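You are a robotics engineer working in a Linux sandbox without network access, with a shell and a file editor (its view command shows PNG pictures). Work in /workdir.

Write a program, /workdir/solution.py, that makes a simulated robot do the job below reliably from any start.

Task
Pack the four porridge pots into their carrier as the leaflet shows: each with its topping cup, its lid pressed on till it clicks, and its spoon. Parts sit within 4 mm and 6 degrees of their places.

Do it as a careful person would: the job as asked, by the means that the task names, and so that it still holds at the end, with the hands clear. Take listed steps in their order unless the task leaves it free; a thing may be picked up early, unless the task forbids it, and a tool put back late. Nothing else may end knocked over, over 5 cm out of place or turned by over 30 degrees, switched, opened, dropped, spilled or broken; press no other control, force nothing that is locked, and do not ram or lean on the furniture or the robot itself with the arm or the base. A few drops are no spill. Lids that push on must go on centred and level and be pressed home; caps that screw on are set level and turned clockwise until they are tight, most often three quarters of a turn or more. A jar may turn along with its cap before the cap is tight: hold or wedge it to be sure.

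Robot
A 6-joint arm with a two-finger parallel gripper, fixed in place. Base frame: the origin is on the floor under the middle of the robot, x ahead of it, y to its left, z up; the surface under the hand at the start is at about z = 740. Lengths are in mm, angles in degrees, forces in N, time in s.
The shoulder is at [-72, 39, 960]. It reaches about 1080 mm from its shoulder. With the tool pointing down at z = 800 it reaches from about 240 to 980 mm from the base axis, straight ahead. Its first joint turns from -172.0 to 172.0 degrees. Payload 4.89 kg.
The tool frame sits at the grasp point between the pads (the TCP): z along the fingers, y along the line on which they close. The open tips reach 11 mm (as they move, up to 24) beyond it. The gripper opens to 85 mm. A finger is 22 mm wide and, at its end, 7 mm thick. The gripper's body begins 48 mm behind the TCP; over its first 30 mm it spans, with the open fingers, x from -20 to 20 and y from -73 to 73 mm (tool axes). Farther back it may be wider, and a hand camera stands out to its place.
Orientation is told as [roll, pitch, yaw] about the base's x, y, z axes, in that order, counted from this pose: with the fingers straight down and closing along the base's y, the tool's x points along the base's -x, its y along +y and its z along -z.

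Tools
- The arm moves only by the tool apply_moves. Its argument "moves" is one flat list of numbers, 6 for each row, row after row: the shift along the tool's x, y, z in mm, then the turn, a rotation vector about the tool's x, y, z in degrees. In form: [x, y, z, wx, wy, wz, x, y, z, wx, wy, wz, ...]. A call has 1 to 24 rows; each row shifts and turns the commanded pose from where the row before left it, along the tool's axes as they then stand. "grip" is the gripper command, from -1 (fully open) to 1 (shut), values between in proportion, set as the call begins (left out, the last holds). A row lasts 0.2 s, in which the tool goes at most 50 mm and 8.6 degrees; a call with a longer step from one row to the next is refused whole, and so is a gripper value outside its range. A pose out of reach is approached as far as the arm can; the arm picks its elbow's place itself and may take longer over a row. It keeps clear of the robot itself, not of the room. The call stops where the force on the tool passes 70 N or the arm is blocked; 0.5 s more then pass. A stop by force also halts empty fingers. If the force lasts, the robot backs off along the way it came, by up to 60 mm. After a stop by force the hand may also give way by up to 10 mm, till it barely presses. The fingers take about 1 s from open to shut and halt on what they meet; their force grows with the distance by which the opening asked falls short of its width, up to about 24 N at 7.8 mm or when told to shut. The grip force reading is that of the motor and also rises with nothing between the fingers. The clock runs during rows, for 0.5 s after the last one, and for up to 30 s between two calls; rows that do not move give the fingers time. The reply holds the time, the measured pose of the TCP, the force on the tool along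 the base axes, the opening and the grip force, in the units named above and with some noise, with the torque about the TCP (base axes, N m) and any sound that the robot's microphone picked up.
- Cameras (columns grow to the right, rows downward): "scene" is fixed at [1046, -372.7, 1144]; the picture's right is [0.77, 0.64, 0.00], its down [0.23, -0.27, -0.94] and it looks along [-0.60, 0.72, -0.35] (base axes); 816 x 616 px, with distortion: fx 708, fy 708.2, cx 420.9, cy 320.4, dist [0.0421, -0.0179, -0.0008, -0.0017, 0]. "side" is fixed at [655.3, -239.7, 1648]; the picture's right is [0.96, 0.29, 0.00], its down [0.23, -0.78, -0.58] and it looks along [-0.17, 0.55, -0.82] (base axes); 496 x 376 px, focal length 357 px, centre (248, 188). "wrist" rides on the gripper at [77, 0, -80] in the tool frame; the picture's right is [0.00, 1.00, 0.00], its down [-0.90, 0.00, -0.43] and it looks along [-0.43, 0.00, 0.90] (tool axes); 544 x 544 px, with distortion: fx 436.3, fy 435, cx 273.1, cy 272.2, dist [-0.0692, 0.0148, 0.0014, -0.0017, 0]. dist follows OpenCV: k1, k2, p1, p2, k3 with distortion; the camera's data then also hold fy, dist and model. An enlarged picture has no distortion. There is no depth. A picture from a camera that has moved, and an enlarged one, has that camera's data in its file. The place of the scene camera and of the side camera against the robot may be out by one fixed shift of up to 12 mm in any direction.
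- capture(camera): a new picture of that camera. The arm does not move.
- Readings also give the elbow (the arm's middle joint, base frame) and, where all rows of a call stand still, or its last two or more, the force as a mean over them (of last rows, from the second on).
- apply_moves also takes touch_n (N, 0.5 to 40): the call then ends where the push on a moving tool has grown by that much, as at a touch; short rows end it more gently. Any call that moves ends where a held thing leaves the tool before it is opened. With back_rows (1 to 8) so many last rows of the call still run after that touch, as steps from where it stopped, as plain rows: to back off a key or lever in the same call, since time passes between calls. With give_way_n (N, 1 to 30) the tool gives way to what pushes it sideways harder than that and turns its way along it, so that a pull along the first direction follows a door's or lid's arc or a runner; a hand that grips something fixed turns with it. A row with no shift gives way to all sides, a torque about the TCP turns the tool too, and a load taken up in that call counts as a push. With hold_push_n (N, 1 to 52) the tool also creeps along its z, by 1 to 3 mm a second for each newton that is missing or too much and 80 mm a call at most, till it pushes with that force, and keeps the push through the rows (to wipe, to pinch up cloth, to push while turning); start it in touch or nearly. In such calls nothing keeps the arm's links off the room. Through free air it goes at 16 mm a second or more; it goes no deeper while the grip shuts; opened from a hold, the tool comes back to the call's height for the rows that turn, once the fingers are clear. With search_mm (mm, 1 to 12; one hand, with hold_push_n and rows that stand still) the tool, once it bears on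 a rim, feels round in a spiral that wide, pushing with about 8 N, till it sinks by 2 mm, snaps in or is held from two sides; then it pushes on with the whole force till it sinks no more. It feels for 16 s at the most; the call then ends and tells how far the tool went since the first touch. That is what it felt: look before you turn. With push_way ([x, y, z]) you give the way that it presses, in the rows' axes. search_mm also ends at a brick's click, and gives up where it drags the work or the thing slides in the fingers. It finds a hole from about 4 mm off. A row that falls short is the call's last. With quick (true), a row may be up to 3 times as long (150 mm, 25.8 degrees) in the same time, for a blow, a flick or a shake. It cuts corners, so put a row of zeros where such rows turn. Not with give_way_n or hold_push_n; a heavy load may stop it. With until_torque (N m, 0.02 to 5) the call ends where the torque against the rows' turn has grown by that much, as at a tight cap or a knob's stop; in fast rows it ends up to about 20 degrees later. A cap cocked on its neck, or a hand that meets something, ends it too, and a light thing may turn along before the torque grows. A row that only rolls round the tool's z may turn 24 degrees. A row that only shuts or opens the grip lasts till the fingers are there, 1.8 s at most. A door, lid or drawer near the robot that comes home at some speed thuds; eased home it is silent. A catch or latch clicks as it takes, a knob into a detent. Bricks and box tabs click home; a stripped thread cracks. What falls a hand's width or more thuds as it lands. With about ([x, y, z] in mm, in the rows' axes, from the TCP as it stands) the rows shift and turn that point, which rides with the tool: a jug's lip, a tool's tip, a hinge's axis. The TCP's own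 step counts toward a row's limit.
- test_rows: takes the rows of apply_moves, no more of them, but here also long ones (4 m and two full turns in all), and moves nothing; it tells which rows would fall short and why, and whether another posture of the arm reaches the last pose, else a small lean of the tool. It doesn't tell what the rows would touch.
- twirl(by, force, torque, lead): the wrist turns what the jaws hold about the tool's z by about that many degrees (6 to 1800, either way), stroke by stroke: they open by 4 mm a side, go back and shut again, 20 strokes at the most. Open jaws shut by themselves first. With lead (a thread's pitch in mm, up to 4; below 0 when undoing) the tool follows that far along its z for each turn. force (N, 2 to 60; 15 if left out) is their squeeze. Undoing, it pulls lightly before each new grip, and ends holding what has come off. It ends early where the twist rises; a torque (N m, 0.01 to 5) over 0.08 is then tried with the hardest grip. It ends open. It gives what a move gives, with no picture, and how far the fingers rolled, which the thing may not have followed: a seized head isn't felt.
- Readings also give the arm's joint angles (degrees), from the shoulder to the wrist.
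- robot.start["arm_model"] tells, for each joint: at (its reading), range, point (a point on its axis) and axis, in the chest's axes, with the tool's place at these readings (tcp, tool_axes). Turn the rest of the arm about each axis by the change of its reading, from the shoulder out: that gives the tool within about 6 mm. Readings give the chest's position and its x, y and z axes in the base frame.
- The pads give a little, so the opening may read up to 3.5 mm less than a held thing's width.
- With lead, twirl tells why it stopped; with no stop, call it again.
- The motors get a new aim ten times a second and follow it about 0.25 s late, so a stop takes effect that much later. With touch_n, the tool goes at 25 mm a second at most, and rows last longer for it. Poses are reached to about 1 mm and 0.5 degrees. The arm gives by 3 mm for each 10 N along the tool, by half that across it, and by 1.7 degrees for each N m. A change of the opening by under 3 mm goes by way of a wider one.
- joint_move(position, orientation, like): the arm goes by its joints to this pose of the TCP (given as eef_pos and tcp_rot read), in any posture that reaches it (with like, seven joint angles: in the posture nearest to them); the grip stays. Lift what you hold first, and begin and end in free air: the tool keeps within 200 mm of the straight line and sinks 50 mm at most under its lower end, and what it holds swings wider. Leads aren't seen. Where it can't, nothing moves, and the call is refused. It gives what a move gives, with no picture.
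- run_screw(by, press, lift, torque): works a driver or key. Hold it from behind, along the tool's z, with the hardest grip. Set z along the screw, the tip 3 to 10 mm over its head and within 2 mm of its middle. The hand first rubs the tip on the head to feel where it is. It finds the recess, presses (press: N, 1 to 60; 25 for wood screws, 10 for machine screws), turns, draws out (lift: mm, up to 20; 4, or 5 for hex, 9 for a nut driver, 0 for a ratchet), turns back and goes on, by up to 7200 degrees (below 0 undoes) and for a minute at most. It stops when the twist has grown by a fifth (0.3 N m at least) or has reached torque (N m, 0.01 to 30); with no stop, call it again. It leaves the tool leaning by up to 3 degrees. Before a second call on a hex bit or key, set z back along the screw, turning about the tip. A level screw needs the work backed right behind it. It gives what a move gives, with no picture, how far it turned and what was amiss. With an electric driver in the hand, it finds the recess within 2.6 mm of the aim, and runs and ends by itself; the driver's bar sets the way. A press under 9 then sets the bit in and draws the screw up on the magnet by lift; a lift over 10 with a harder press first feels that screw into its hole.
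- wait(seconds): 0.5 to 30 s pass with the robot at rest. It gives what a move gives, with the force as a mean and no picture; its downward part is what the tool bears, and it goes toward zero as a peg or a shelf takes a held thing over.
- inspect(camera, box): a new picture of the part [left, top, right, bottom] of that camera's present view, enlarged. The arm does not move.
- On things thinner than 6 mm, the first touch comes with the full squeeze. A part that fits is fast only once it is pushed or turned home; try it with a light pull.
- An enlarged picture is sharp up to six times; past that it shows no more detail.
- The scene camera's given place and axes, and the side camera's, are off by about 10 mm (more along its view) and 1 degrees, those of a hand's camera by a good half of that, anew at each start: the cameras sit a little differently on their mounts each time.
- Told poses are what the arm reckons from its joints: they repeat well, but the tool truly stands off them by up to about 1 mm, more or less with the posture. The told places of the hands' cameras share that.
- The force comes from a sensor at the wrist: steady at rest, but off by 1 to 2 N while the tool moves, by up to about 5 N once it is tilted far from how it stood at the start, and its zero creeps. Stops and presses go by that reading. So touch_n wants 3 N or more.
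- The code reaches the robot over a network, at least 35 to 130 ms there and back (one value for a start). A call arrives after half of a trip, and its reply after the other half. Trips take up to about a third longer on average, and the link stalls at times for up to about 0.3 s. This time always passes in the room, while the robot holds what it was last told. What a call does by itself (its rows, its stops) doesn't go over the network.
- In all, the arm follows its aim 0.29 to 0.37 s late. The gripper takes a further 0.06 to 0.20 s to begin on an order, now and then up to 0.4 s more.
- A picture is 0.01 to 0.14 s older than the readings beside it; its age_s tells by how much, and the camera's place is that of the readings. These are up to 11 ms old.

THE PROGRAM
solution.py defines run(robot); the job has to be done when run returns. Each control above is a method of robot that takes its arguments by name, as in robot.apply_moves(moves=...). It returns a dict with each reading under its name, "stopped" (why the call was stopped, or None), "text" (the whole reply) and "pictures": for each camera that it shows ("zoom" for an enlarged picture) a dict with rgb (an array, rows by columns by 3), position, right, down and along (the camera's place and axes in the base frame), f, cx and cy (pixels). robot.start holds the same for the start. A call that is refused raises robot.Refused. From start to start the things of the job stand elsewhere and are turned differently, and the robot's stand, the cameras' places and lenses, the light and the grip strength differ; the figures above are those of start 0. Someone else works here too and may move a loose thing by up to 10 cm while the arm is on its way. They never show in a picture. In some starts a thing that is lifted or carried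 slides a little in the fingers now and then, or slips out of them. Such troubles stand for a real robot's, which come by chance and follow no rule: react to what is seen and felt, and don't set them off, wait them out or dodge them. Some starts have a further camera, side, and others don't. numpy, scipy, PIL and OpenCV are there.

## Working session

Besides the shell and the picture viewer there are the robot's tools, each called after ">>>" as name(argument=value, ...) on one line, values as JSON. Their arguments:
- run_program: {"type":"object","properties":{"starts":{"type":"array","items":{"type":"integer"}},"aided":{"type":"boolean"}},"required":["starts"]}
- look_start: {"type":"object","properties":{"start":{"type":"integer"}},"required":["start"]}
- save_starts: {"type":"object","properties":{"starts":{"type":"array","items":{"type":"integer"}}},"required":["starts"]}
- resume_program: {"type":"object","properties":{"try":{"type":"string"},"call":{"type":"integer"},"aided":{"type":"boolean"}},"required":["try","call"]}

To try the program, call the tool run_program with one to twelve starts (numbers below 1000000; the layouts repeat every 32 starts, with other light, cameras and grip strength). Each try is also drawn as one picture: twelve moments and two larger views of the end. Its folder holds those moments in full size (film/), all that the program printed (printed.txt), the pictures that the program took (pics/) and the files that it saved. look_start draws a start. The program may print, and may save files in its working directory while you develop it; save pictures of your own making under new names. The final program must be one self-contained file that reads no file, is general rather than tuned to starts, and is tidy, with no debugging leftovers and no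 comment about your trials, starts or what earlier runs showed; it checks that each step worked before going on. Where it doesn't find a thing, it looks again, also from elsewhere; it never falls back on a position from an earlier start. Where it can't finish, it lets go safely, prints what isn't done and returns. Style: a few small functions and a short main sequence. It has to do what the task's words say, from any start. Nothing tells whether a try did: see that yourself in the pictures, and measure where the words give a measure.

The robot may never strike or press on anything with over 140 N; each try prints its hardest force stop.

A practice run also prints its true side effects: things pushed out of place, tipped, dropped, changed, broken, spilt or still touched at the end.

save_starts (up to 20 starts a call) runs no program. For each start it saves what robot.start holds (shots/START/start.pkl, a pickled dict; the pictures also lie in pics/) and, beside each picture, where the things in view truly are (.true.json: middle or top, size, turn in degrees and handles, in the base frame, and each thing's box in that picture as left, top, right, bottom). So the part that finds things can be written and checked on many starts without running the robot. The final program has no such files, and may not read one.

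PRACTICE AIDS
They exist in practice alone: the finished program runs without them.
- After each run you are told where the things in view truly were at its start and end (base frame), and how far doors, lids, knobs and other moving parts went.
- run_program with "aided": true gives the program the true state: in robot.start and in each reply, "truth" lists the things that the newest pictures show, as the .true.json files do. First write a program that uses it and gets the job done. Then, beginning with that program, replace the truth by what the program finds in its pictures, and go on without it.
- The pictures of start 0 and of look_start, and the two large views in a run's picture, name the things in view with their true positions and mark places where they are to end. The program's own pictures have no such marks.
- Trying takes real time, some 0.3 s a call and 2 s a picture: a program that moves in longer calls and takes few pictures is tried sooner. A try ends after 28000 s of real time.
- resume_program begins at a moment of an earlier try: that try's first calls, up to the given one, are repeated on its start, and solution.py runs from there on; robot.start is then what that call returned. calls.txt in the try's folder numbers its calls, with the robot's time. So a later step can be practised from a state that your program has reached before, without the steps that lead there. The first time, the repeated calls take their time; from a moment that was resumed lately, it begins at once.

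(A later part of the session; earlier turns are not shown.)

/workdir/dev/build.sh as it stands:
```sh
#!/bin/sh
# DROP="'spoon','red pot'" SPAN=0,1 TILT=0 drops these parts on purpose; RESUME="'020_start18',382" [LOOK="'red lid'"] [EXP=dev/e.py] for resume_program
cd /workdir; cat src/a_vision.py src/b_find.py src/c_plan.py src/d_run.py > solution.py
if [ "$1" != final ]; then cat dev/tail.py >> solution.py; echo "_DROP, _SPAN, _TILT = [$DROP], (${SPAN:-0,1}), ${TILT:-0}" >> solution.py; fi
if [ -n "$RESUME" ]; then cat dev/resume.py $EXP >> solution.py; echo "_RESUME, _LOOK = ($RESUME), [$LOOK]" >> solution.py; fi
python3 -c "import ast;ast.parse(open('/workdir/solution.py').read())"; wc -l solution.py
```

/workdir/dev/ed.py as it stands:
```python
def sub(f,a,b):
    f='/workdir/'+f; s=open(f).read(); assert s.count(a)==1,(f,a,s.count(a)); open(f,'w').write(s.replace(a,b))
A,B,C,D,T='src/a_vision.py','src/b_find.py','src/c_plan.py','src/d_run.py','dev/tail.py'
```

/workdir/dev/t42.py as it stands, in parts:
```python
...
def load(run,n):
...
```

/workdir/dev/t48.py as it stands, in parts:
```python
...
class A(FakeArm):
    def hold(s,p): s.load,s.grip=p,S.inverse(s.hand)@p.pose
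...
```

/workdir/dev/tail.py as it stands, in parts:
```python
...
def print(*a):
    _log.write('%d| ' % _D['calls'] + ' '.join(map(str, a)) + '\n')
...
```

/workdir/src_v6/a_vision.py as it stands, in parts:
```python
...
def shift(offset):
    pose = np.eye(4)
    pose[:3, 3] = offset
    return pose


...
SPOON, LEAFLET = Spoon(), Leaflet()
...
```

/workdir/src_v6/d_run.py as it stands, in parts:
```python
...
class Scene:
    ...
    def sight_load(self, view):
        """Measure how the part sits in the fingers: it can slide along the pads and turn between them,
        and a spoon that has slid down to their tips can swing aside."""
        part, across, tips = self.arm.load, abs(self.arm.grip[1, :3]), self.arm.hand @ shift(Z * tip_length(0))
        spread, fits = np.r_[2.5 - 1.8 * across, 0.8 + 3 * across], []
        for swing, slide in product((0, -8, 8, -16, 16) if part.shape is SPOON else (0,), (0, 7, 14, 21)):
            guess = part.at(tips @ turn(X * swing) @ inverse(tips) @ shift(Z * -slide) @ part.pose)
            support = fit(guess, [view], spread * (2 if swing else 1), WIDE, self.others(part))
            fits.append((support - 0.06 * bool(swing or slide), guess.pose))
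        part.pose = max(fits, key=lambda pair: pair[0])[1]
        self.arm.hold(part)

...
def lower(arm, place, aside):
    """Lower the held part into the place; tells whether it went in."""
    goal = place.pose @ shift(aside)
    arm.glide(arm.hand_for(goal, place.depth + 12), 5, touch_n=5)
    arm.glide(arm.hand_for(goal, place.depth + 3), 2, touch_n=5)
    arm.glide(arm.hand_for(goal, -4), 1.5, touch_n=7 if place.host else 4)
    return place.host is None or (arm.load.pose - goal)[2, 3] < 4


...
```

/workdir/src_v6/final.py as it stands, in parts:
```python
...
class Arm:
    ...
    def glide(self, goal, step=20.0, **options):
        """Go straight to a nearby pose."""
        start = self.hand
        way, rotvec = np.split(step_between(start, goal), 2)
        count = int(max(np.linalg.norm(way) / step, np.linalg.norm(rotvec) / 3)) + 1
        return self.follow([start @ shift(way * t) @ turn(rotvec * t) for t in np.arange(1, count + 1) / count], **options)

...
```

```bash
cd /workdir/dev && python3 - <<'EOF'
from ed import *
sub(D,'''        """Measure how the part sits in the fingers: it can slide along the pads and turn between them,
        and a spoon that has slid down to their tips can swing aside."""''','''        """Measure how the part sits in the fingers: it can slide along the pads and turn between them,
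        and a spoon that has slid down to their tips can swing aside. Such a change has to fit clearly better."""''')
sub(D,"support - 0.06 * bool(swing or slide)","support - 0.15 * bool(swing or slide)")
sub(D,'''    """Lower the held part into the place; tells whether it went in."""
    goal = place.pose @ shift(aside)
''','''    """Lower the held part into the place; tells whether it went in. A picture hardly
    shows how far a spoon sticks out of the fingers, but meeting the rim does."""
    part, goal = arm.load, place.pose @ shift(aside)
''')
sub(D,'''    return place.host is None or (arm.load.pose - goal)[2, 3] < 4
''','''    height = (part.pose - goal)[2, 3]
    inside = place.host is None or height < (9 if part.shape is SPOON else 4)
    if part.shape is SPOON and not inside and height < place.depth + 16:
        part.pose = shift(Z * (place.depth - height)) @ part.pose
        arm.hold(part)
    return inside
''')
EOF
cat tail.py resume.py; ls e*.py; cat e4.py | head -40; grep -n "| pack \|| plan" ../runs/034_start84/log.txt | cut -c1-110 | tail -12
```

```text
# ================= dev tail =================
import sys, pickle, time, traceback, os
np.set_printoptions(suppress=True, precision=1, linewidth=200)
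_log = open('log.txt', 'w', buffering=1)
_D = dict(job=None, view=None, n=0, calls=0, truth=[], quiet=0, pics=[])
def print(*a):
    _log.write('%d| ' % _D['calls'] + ' '.join(map(str, a)) + '\n')
def _flush():
    v, job = _D['view'], _D['job']
    if v is None: return
    _D['view'] = None
    im = cv2.resize(v.rgb[..., ::-1].copy(), None, fx=1.5, fy=1.5, interpolation=cv2.INTER_CUBIC)
    for t in job.others():
        if t.shape is HOLDER or not v.sees(t.hull).any() or (t.middle - v.eye) @ v.pose[:3, 2] < 20: continue
        P, N, pol = contour(t, v, job.others(t))
        if len(P):
            for (u, w), p in zip(v.project(apply(t.pose, P)), pol):
                cv2.circle(im, (int((u + .5) * 24 - 8), int((w + .5) * 24 - 8)), 13, (255, 0, 255) if p else (255, 255, 0), -1, cv2.LINE_AA, 4)
    cv2.imwrite('o%03d.jpg' % v.n, im, [1, 80])
_KNOWN = {'time_s','eef_pos','tcp_rot','ft_force','torque','width','gripper_force','joint angles','elbow','chest position','chest axes',"joints allow a turn about the tool's z of",'mean force'}
class _Robot:
    def __init__(s, r): s.r = r; s.start = r.start; s.Refused = r.Refused
    def __getattr__(s, name):
        def call(**kw):
            if name != 'capture': _flush()
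            r = getattr(s.r, name)(**kw); _D['calls'] += 1
            if 'truth' in r: _D['truth'] = r['truth']
            if name != 'capture':
                extra = [l[:130] for l in r['text'].split('\n') if l.split(':')[0] not in _KNOWN and 'as much as was asked' not in l and not l.startswith('truth')]
                if extra or 'touch_n' in kw or 'hold_push_n' in kw or len(kw.get('moves', ())) == 6:
                    print('   mv', {k: round(v, 2) for k, v in kw.items() if k != 'moves' and not isinstance(v, list)}, r['eef_pos'], 'F', r['ft_force'], 'w', r['width'], *extra)
            return r
        return call
def _true(t):
    c = [u for u in _D['truth'] if u['name'].split()[-1] == t.shape.name]
    if not c: return ''
    u = min(c, key=lambda u: np.linalg.norm(t.middle - u['centre']))
    return 'ERR %s tilt %.0f/%d' % (t.middle - u['centre'], t.tilt, u['tilt'])
_look = Arm.look
def _l(s):
    _flush(); v = _look(s); v.n = _D['calls']; _D['view'] = v
    _D['pics'].append(dict(n=v.n, hand=v.hand, opening=v.opening, error=s.lens.error, tint=s.lens.tint, told=v.told, truth=_D['truth'],
                           load=str(s.load), by=sys._getframe(1).f_code.co_name, things=[(str(t), t.pose) for t in _D['job'].others()]))
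    return v
Arm.look = _l
_fit = fit
def fit(thing, views, *a, **k):
    b = thing.at(thing.pose); q = _fit(thing, views, *a, **k)
    if not _D['quiet']: print('   fit', thing, len(views), '%.2f' % q, 'by', thing.middle - b.middle, '%.1f' % Rotation.from_matrix((inverse(b.pose) @ thing.pose)[:3, :3]).magnitude().__mul__(57.3), _true(thing))
    return q
def _quiet(f):
    def g(*a, **k):
        _D['quiet'] += 1
        try: return f(*a, **k)
        finally: _D['quiet'] -= 1
    return g
find_part, find_marked = _quiet(find_part), _quiet(find_marked)
def _wrap(name, show, owner=None):
    f = getattr(owner, name) if owner else globals()[name]
    def g(s, *a, **k):
        t0 = time.process_time(); r = f(s, *a, **k)
        print(name, *[x for x in a if isinstance(x, Thing)], show(s, a, r), 'cpu %.1f' % (time.process_time() - t0)); return r
    if owner: setattr(owner, name, g)
    else: globals()[name] = g
def _plan(s, a, r):
    if r is None: return 'NO STEP'
    g, spin, place = r; h1, h2 = a[0].pose @ spin @ g.tool, place.pose @ g.tool
    return 'z %.0f lean %.0f w %.0f slant %.0f/%.0f roll %.0f/%.0f stretch %.0f/%.0f to %s tilt %.0f' % (apply(g.tool, Z * 24)[2], angle(g.tool[:3, 2], -Z), g.width, angle(h1[:3, 2], -Z), angle(h2[:3, 2], -Z), posture(h1)[1], posture(h2)[1], posture(h1)[2], posture(h2)[2], place.host and place.host.shape.name, a[0].at(place.pose).tilt)
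_wrap('plan', _plan)
_wrap('spot', lambda s, a, r: a[0].pose is not None and '%s %s tilt %.0f %s' % ('sure' if r else 'UNSURE', a[0].middle, a[0].tilt, _true(a[0])), Scene)
_wrap('lower', lambda s, a, r: '%s off %s' % (r, (inverse(a[0].pose) @ s.load.pose)[:3, 3]))
_wrap('check_seat', lambda s, a, r: '%s off %s tilt %.1f' % (s.in_seat(a[0]), a[0].middle - a[0].at(s.seat(a[0]).pose).middle, a[0].tilt), Scene)
_wrap('examine', lambda s, a, r: '%.1f' % r, Scene)
_wrap('best_drag', lambda s, a, r: r and 'slant %.0f at %s way %s' % (angle(r[0][:3, 2], -Z), apply(inverse(s.pose) @ r[0], Z * 24), r[1]))

_wrap('search_carrier', lambda s, a, r: s.carrier.middle, Scene)
_wrap('survey', lambda s, a, r: 'lens %s fixtures %s' % (s.arm.lens.error[:3, 3], ' '.join(f.shape.name[0] for f in s.fixtures)), Scene)
_init = Scene.__init__
def _i(s, arm): _D['job'] = s; _init(s, arm)
Scene.__init__ = _i
_sb = Setback.__init__
def _s(s, *a): _sb(s, *a); print('SETBACK', *a)
Setback.__init__ = _s
_follow = Arm.follow; _dropped = set()
def _f(s, poses, **o):
    if s.load and sys._getframe(1).f_code.co_name == 'travel' and str(s.load) not in _dropped and any(k in str(s.load) for k in _DROP):
        _dropped.add(str(s.load)); rng = np.random.default_rng(int(abs(s.hand[:3, 3].sum()) * 100))
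        pts = np.array([p[:3, 3] for p in poses]); d = np.r_[0, np.cumsum(np.linalg.norm(np.diff(pts, axis=0), axis=1))]
        k = max(1, int(np.searchsorted(d, d[-1] * rng.uniform(*_SPAN))) - 2); load = s.load
        _follow(s, poses[:k]); s.load = None
        if _TILT: s.glide(shift(Z * 25) @ s.hand @ turn(Y * _TILT)); 
        else: _follow(s, poses[k:k + 3] or poses[-1:], grip=1 - 2 * (s.opening + 12) / 85)
        if _TILT: s.open_to(s.opening + 12)
        print('INJECT', load, (s.hand @ s.grip)[:3, 3]); s.glide(shift(Z * 50) @ s.hand); s.open_to(0); s.load = load; s.check_load()
    return _follow(s, poses, **o)
Arm.follow = _f
_run = run
def run(robot):
    t0 = time.process_time()
    try: _run(_Robot(robot))
    except Exception: print('CRASH', traceback.format_exc())
    _flush(); job = _D['job']
    print('END packed', len(job.packed), 'cpu %.0f' % (time.process_time() - t0))
    g = np.clip((job.ground.astype(int) - 700) * 2, 0, 255).astype(np.uint8); cv2.imwrite('ground.png', g[::-2, ::2])
    pickle.dump(_D['pics'], open('looks.pkl', 'wb'))

# ---- resume harness
def _restore(s):
    folder, n = _RESUME
    looks = pickle.load(open(f'/workdir/runs/{folder}/looks.pkl', 'rb')); l = [l for l in looks if l['n'] <= n][-1]
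    s.arm.lens.tint, s.arm.lens.error = l['tint'], l['error']; _D['calls'] = n
    g = cv2.imread(f'/workdir/runs/{folder}/ground.png', 0)[::-1]; g = np.repeat(np.repeat(g, 2, 0), 2, 1)
    s.ground = np.where(g > 200, 3000, 740).astype(np.int16); names = {str(p): p for p in s.parts}; s.named = names
    for k in [k for k in looks if k['n'] <= n and len(k['things']) > 17]:
        for name, pose in k['things']:
            if name in names: names[name].pose = pose
    for name, pose in l['things']:
        if name == 'None carrier': s.carrier.pose = pose
        elif name not in names: s.fixtures.append(Thing(globals()[name.split()[1].upper()], None, pose))
    s.packed = [p for p in s.parts if p.pose is not None and s.in_seat(p)]
    for p in s.parts:
        if p not in s.packed and (p.pose is None or p.tilt > 30 or str(p) in _LOOK): s.search(p)
    if '_experiment' in globals() and not _experiment(s): raise Setback('experiment over')
Scene.survey = _restore
def _ai(s, robot): s.robot, s.reply, s.heard, s.lens, s.load, s.grip = robot, robot.start, '', Lens(np.ones(3)), None, None; s.held_width = None
Arm.__init__ = _ai
e1.py
e2.py
e3.py
e4.py
ed.py

def _tilt(s, spoon):
    v = s.arm.look(); u = min([u for u in _D['truth'] if 'spoon' in u['name']], key=lambda u: np.linalg.norm(spoon.middle - u['centre']))
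    return u['tilt'], apply(inverse(s.seat(spoon).pose), np.array(u['centre']))[:2] - (0, 0.95)
def _experiment(s):
    arm, spoon = s.arm, s.spoons[0]; seat = s.seat(spoon).pose
    spin = 0 if arm.hand[:3, 1] @ seat[:3, 1] > 0 else 180
    tool = lambda beyond: shift((0, 0.9, 91)) @ turn(Z * spin) @ DOWN @ shift(Z * (beyond - tip_length(6.5)))
    tilt, off = _tilt(s, spoon); print('EXP start', tilt, off)
    for rep, beyond, dy in product((0, 1), (10, 17), (-2, -1, 0, 1, 2)):
        if tilt > 1:
            arm.open_to(22); ok = arm.glide(seat @ tool(-3), 5, touch_n=4); arm.open_to(0); w = arm.opening; arm.release()
            tilt, off = _tilt(s, spoon); print('EXP    straightened', ok, w, tilt, off)
        ok = arm.glide(seat @ tool(beyond), 5, touch_n=4); arm.open_to(0); w = arm.opening; spoon.pose = seat; arm.hold(spoon)
        arm.glide(shift(Z * 10) @ arm.hand, 3); arm.glide(arm.hand_for(seat @ shift(Y * dy), -4), 1.5, touch_n=7)
        at = (inverse(seat) @ spoon.pose)[:3, 3]; f0 = seat[:3, :3].T @ arm.reply['ft_force']
        arm.load = None; arm.open_to(arm.opening + 7); f1 = seat[:3, :3].T @ arm.reply['ft_force']; t1 = _tilt(s, spoon)[0]; arm.back_off()
        tilt, off = _tilt(s, spoon); print('EXP', beyond, dy, ok, 'w', w, 'at', at, 'F', f0, f1, 'tilt open', t1, 'after', tilt, off)
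156:130| plan hazelnut cup z 17 lean 0 w 52 slant 2/0 roll -146/-136 stretch 636/683 to pot tilt 0 cpu 0.2
180:145| plan chocolate cup z 17 lean 0 w 52 slant 5/0 roll -134/-132 stretch 701/666 to pot tilt 0 cpu 0.2
204:160| plan raspberry cup z 17 lean 0 w 52 slant 3/0 roll -130/-128 stretch 700/659 to pot tilt 0 cpu 0.2
228:175| plan banana cup z 17 lean 0 w 52 slant 4/0 roll -127/-124 stretch 671/659 to pot tilt 0 cpu 0.2
252:190| plan red lid z 0 lean 0 w 58 slant 0/0 roll -123/-126 stretch 760/682 to pot tilt 0 cpu 0.2
278:204| plan yellow lid z 0 lean 0 w 58 slant 10/0 roll -124/-122 stretch 554/665 to pot tilt 0 cpu 0.3
304:219| plan green lid z 1 lean 12 w 58 slant 12/12 roll -141/-125 stretch 777/632 to pot tilt 0 cpu 0.2
330:233| plan blue lid z 0 lean 0 w 58 slant 1/0 roll 44/-124 stretch 471/658 to pot tilt 0 cpu 0.2
356:250| plan red spoon z 74 lean 0 w 6 slant 1/0 roll -73/-86 stretch 570/629 to carrier tilt 0 cpu 0.2
400:265| plan yellow spoon z 74 lean 0 w 6 slant 1/0 roll -65/-92 stretch 619/613 to carrier tilt 0 cpu 0.2
445:281| plan green spoon z 74 lean 0 w 6 slant 0/0 roll -119/-98 stretch 519/606 to carrier tilt 0 cpu 0.2
489:296| plan blue spoon z 74 lean 0 w 6 slant 0/0 roll -128/-105 stretch 557/606 to carrier tilt 0 cpu 0.2
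```

```bash
cd /workdir && cat > dev/e5.py <<'EOF'

_FAULT = {'red': (10, 10), 'yellow': (6, 6), 'green': (0, -13), 'blue': (0, -7)}
_open = Arm.open_to
def _o(s, opening):
    f = sys._getframe(1)
    if f.f_code.co_name == 'take' and f.f_locals['part'].colour in _FAULT:
        part = f.f_locals['part']; up, believed = _FAULT.pop(part.colour)
        if up: s.glide(shift(Z * up) @ s.hand, 3)
        part.pose = shift(Z * believed) @ part.pose; print('FAULT', part, up, believed)
    _open(s, opening)
Arm.open_to = _o
EOF
RESUME="'034_start84',250" EXP=dev/e5.py sh dev/build.sh
```

```text
1648 solution.py
```

>>> resume_program(try="034_start84", call=250, aided=true)

```text
start 84: the program ran to its end; ended at 690 s after 84 calls; force stops 0; side effects: none; picture: runs/041_start84/film.png
truly, at the start (base frame, mm): pot carrier middle [534.0, 574.0, 756.0], turned -45.0 degrees; porridge pot middle [401.0, 489.0, 782.0], turned -72.0 degrees; hazelnut cup middle [266.0, 707.0, 764.0], turned 49.0 degrees; porridge spoon middle [248.0, 641.0, 804.0], turned -45.0 degrees; porridge pot middle [392.0, 597.0, 767.0], turned -129.0 degrees; chocolate cup middle [820.0, 231.0, 754.0], turned 111.0 degrees; porridge spoon middle [177.0, 712.0, 804.0], turned -45.0 degrees; porridge pot middle [317.0, 980.0, 787.0], turned -180.0 degrees; raspberry cup middle [70.0, 794.0, 754.0], turned 142.0 degrees; porridge spoon middle [607.0, 288.0, 804.0], turned -44.0 degrees; porridge pot middle [405.0, 844.0, 792.0], turned -168.0 degrees; banana cup middle [713.0, 410.0, 764.0], turned 112.0 degrees; porridge spoon middle [679.0, 219.0, 804.0], turned -44.0 degrees; pot lid middle [766.0, 506.0, 760.0], turned 48.0 degrees; pot lid middle [717.0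, 133.0, 755.0], turned -116.0 degrees; pot lid middle [888.0, 403.0, 760.0], turned 77.0 degrees
truly, at the end (base frame, mm): pot carrier middle [534.0, 574.0, 756.0], turned -45.0 degrees; porridge pot middle [461.0, 666.0, 796.0], turned -57.0 degrees; hazelnut cup middle [460.0, 666.0, 834.0], turned 24.0 degrees; porridge spoon middle [424.0, 630.0, 803.0], turned -45.0 degrees; porridge pot middle [516.0, 610.0, 796.0], turned -105.0 degrees; chocolate cup middle [516.0, 610.0, 834.0], turned 146.0 degrees; porridge spoon middle [479.0, 575.0, 803.0], turned -46.0 degrees; porridge pot middle [570.0, 556.0, 796.0], turned 146.0 degrees; raspberry cup middle [570.0, 555.0, 834.0], turned 97.0 degrees; porridge spoon middle [535.0, 519.0, 803.0], turned -45.0 degrees; porridge pot middle [626.0, 502.0, 796.0], turned 157.0 degrees; banana cup middle [626.0, 501.0, 834.0], turned 118.0 degrees; porridge spoon middle [590.0, 464.0, 803.0], turned -46.0 degrees; pot lid middle [461.0, 666.0, 841.0], turned 73.0 degrees; pot lid middle [516.0, 610.0, 841.0], turned -71.0 degrees; pot lid middle [570.0, 556.0, 841.0], turned 83.0 degrees
```

```bash
cd /workdir && grep -E "FAULT|lower|check_seat|SETBACK|Setback|END|CRASH|touch_n': [57]" runs/041_start84/log.txt | cut -c1-190
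```

```text
253|    mv {'touch_n': 5} [248.4, 641.6, 848.7] F [0.5, 0.3, -0.6] w 28.4
255|    mv {'touch_n': 5} [250.0, 640.4, 848.5] F [-0.1, -0.3, -1.0] w 28.4
256| FAULT red spoon 10 10
261|    mv {'touch_n': 5} [427.1, 627.8, 882.9] F [0.6, 0.5, -0.4] w 6.4
262|    mv {'touch_n': 5} [427.7, 626.9, 881.2] F [0.3, 0.6, -0.1] w 6.4
264|    mv {'touch_n': 7} [427.0, 627.0, 880.9] F [0.1, 0.9, -0.4] w 6.4
265| lower False off [ 0.1 -0.2 24. ] cpu 0.1
268|    mv {'touch_n': 5} [427.5, 626.7, 892.6] F [0.3, -0.2, -0.6] w 6.4
269|    mv {'touch_n': 5} [426.9, 627.6, 883.1] F [0.0, 0.0, -1.0] w 6.4
270|    mv {'touch_n': 7} [427.4, 627.3, 857.5] F [-0.5, 0.5, 0.1] w 6.4
271| lower True off [-0.   0.9  1.6] cpu 0.1
274| check_seat red spoon True off [-0.7  0.2  0. ] tilt 0.4 cpu 0.1
277|    mv {'touch_n': 5} [177.6, 712.5, 848.1] F [-0.3, 0.1, -0.8] w 28.0
279| FAULT yellow spoon 6 6
284|    mv {'touch_n': 5} [482.4, 573.4, 883.4] F [-0.6, 0.5, -0.1] w 6.4
285|    mv {'touch_n': 5} [482.0, 572.0, 875.2] F [0.6, -0.2, -0.8] w 6.4
286|    mv {'touch_n': 7} [482.6, 571.4, 853.2] F [1.3, 0.3, -0.6] w 6.4
287| lower True off [1.1 0.  5.5] cpu 0.1
290| check_seat yellow spoon True off [-0.7 -0.4  0. ] tilt 0.5 cpu 0.1
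293|    mv {'touch_n': 5} [608.1, 286.9, 849.8] F [-0.2, -0.3, -0.5] w 28.0
295|    mv {'touch_n': 5} [606.9, 288.4, 847.8] F [0.6, 0.8, -0.6] w 28.0
295| FAULT green spoon 0 -13
300|    mv {'touch_n': 5} [535.6, 518.7, 895.1] F [-0.1, -0.6, -0.4] w 6.4
301|    mv {'touch_n': 5} [535.6, 518.7, 885.4] F [0.5, -1.3, -0.7] w 6.4
302|    mv {'touch_n': 7} [535.9, 518.3, 870.5] F [0.0, 0.1, 0.7] w 6.4
303| lower False off [ 0.4 -0.3 24. ] cpu 0.1
306|    mv {'touch_n': 5} [536.8, 517.0, 882.4] F [0.1, 0.8, -1.4] w 6.4
307|    mv {'touch_n': 5} [537.9, 517.5, 874.1] F [0.2, -0.4, -0.4] w 6.4
308|    mv {'touch_n': 7} [537.3, 517.0, 846.9] F [-0.8, 0.8, 0.5] w 6.4
309| lower True off [0.4 0.1 0.2] cpu 0.1
312| check_seat green spoon True off [-0.3  0.3  0.1] tilt 0.1 cpu 0.1
315|    mv {'touch_n': 5} [680.1, 218.4, 848.7] F [-0.1, 0.5, -0.6] w 28.0
316| FAULT blue spoon 0 -7
321|    mv {'touch_n': 5} [592.1, 461.8, 889.7] F [-0.1, 1.0, -0.8] w 6.4
322|    mv {'touch_n': 5} [591.2, 462.5, 882.0] F [0.3, 0.5, -1.1] w 6.4
323|    mv {'touch_n': 7} [591.6, 461.9, 874.4] F [0.1, -1.1, -0.3] w 6.4
324| lower False off [-0.1 -0.7 24. ] cpu 0.1
327|    mv {'touch_n': 5} [592.8, 461.7, 886.1] F [0.1, 0.0, -0.5] w 6.4
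328|    mv {'touch_n': 5} [592.8, 461.6, 877.0] F [0.0, -0.1, -1.0] w 6.4
329|    mv {'touch_n': 7} [593.4, 460.9, 850.6] F [0.2, 1.0, 0.3] w 6.4
330| lower True off [0.9 0.1 0.6] cpu 0.1
333| check_seat blue spoon True off [-0.3  0.3  0.1] tilt 0.6 cpu 0.1
334| END packed 16 cpu 10
```

```bash
cd /workdir && sh dev/build.sh final && diff solution.py src_v6/final.py; mkdir -p src_v7 && cp src/*.py src_v7/ && cp solution.py src_v7/final.py
```

```text
1508 solution.py
1278c1278
<         and a spoon that has slid down to their tips can swing aside. Such a change has to fit clearly better."""
---
>         and a spoon that has slid down to their tips can swing aside."""
1284c1284
<             fits.append((support - 0.15 * bool(swing or slide), guess.pose))
---
>             fits.append((support - 0.06 * bool(swing or slide), guess.pose))
1394,1396c1394,1395
<     """Lower the held part into the place; tells whether it went in. A picture hardly
<     shows how far a spoon sticks out of the fingers, but meeting the rim does."""
<     part, goal = arm.load, place.pose @ shift(aside)
---
>     """Lower the held part into the place; tells whether it went in."""
>     goal = place.pose @ shift(aside)
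1400,1405c1399
<     height = (part.pose - goal)[2, 3]
<     inside = place.host is None or height < (9 if part.shape is SPOON else 4)
<     if part.shape is SPOON and not inside and height < place.depth + 16:
<         part.pose = shift(Z * (place.depth - height)) @ part.pose
<         arm.hold(part)
<     return inside
---
>     return place.host is None or (arm.load.pose - goal)[2, 3] < 4
```

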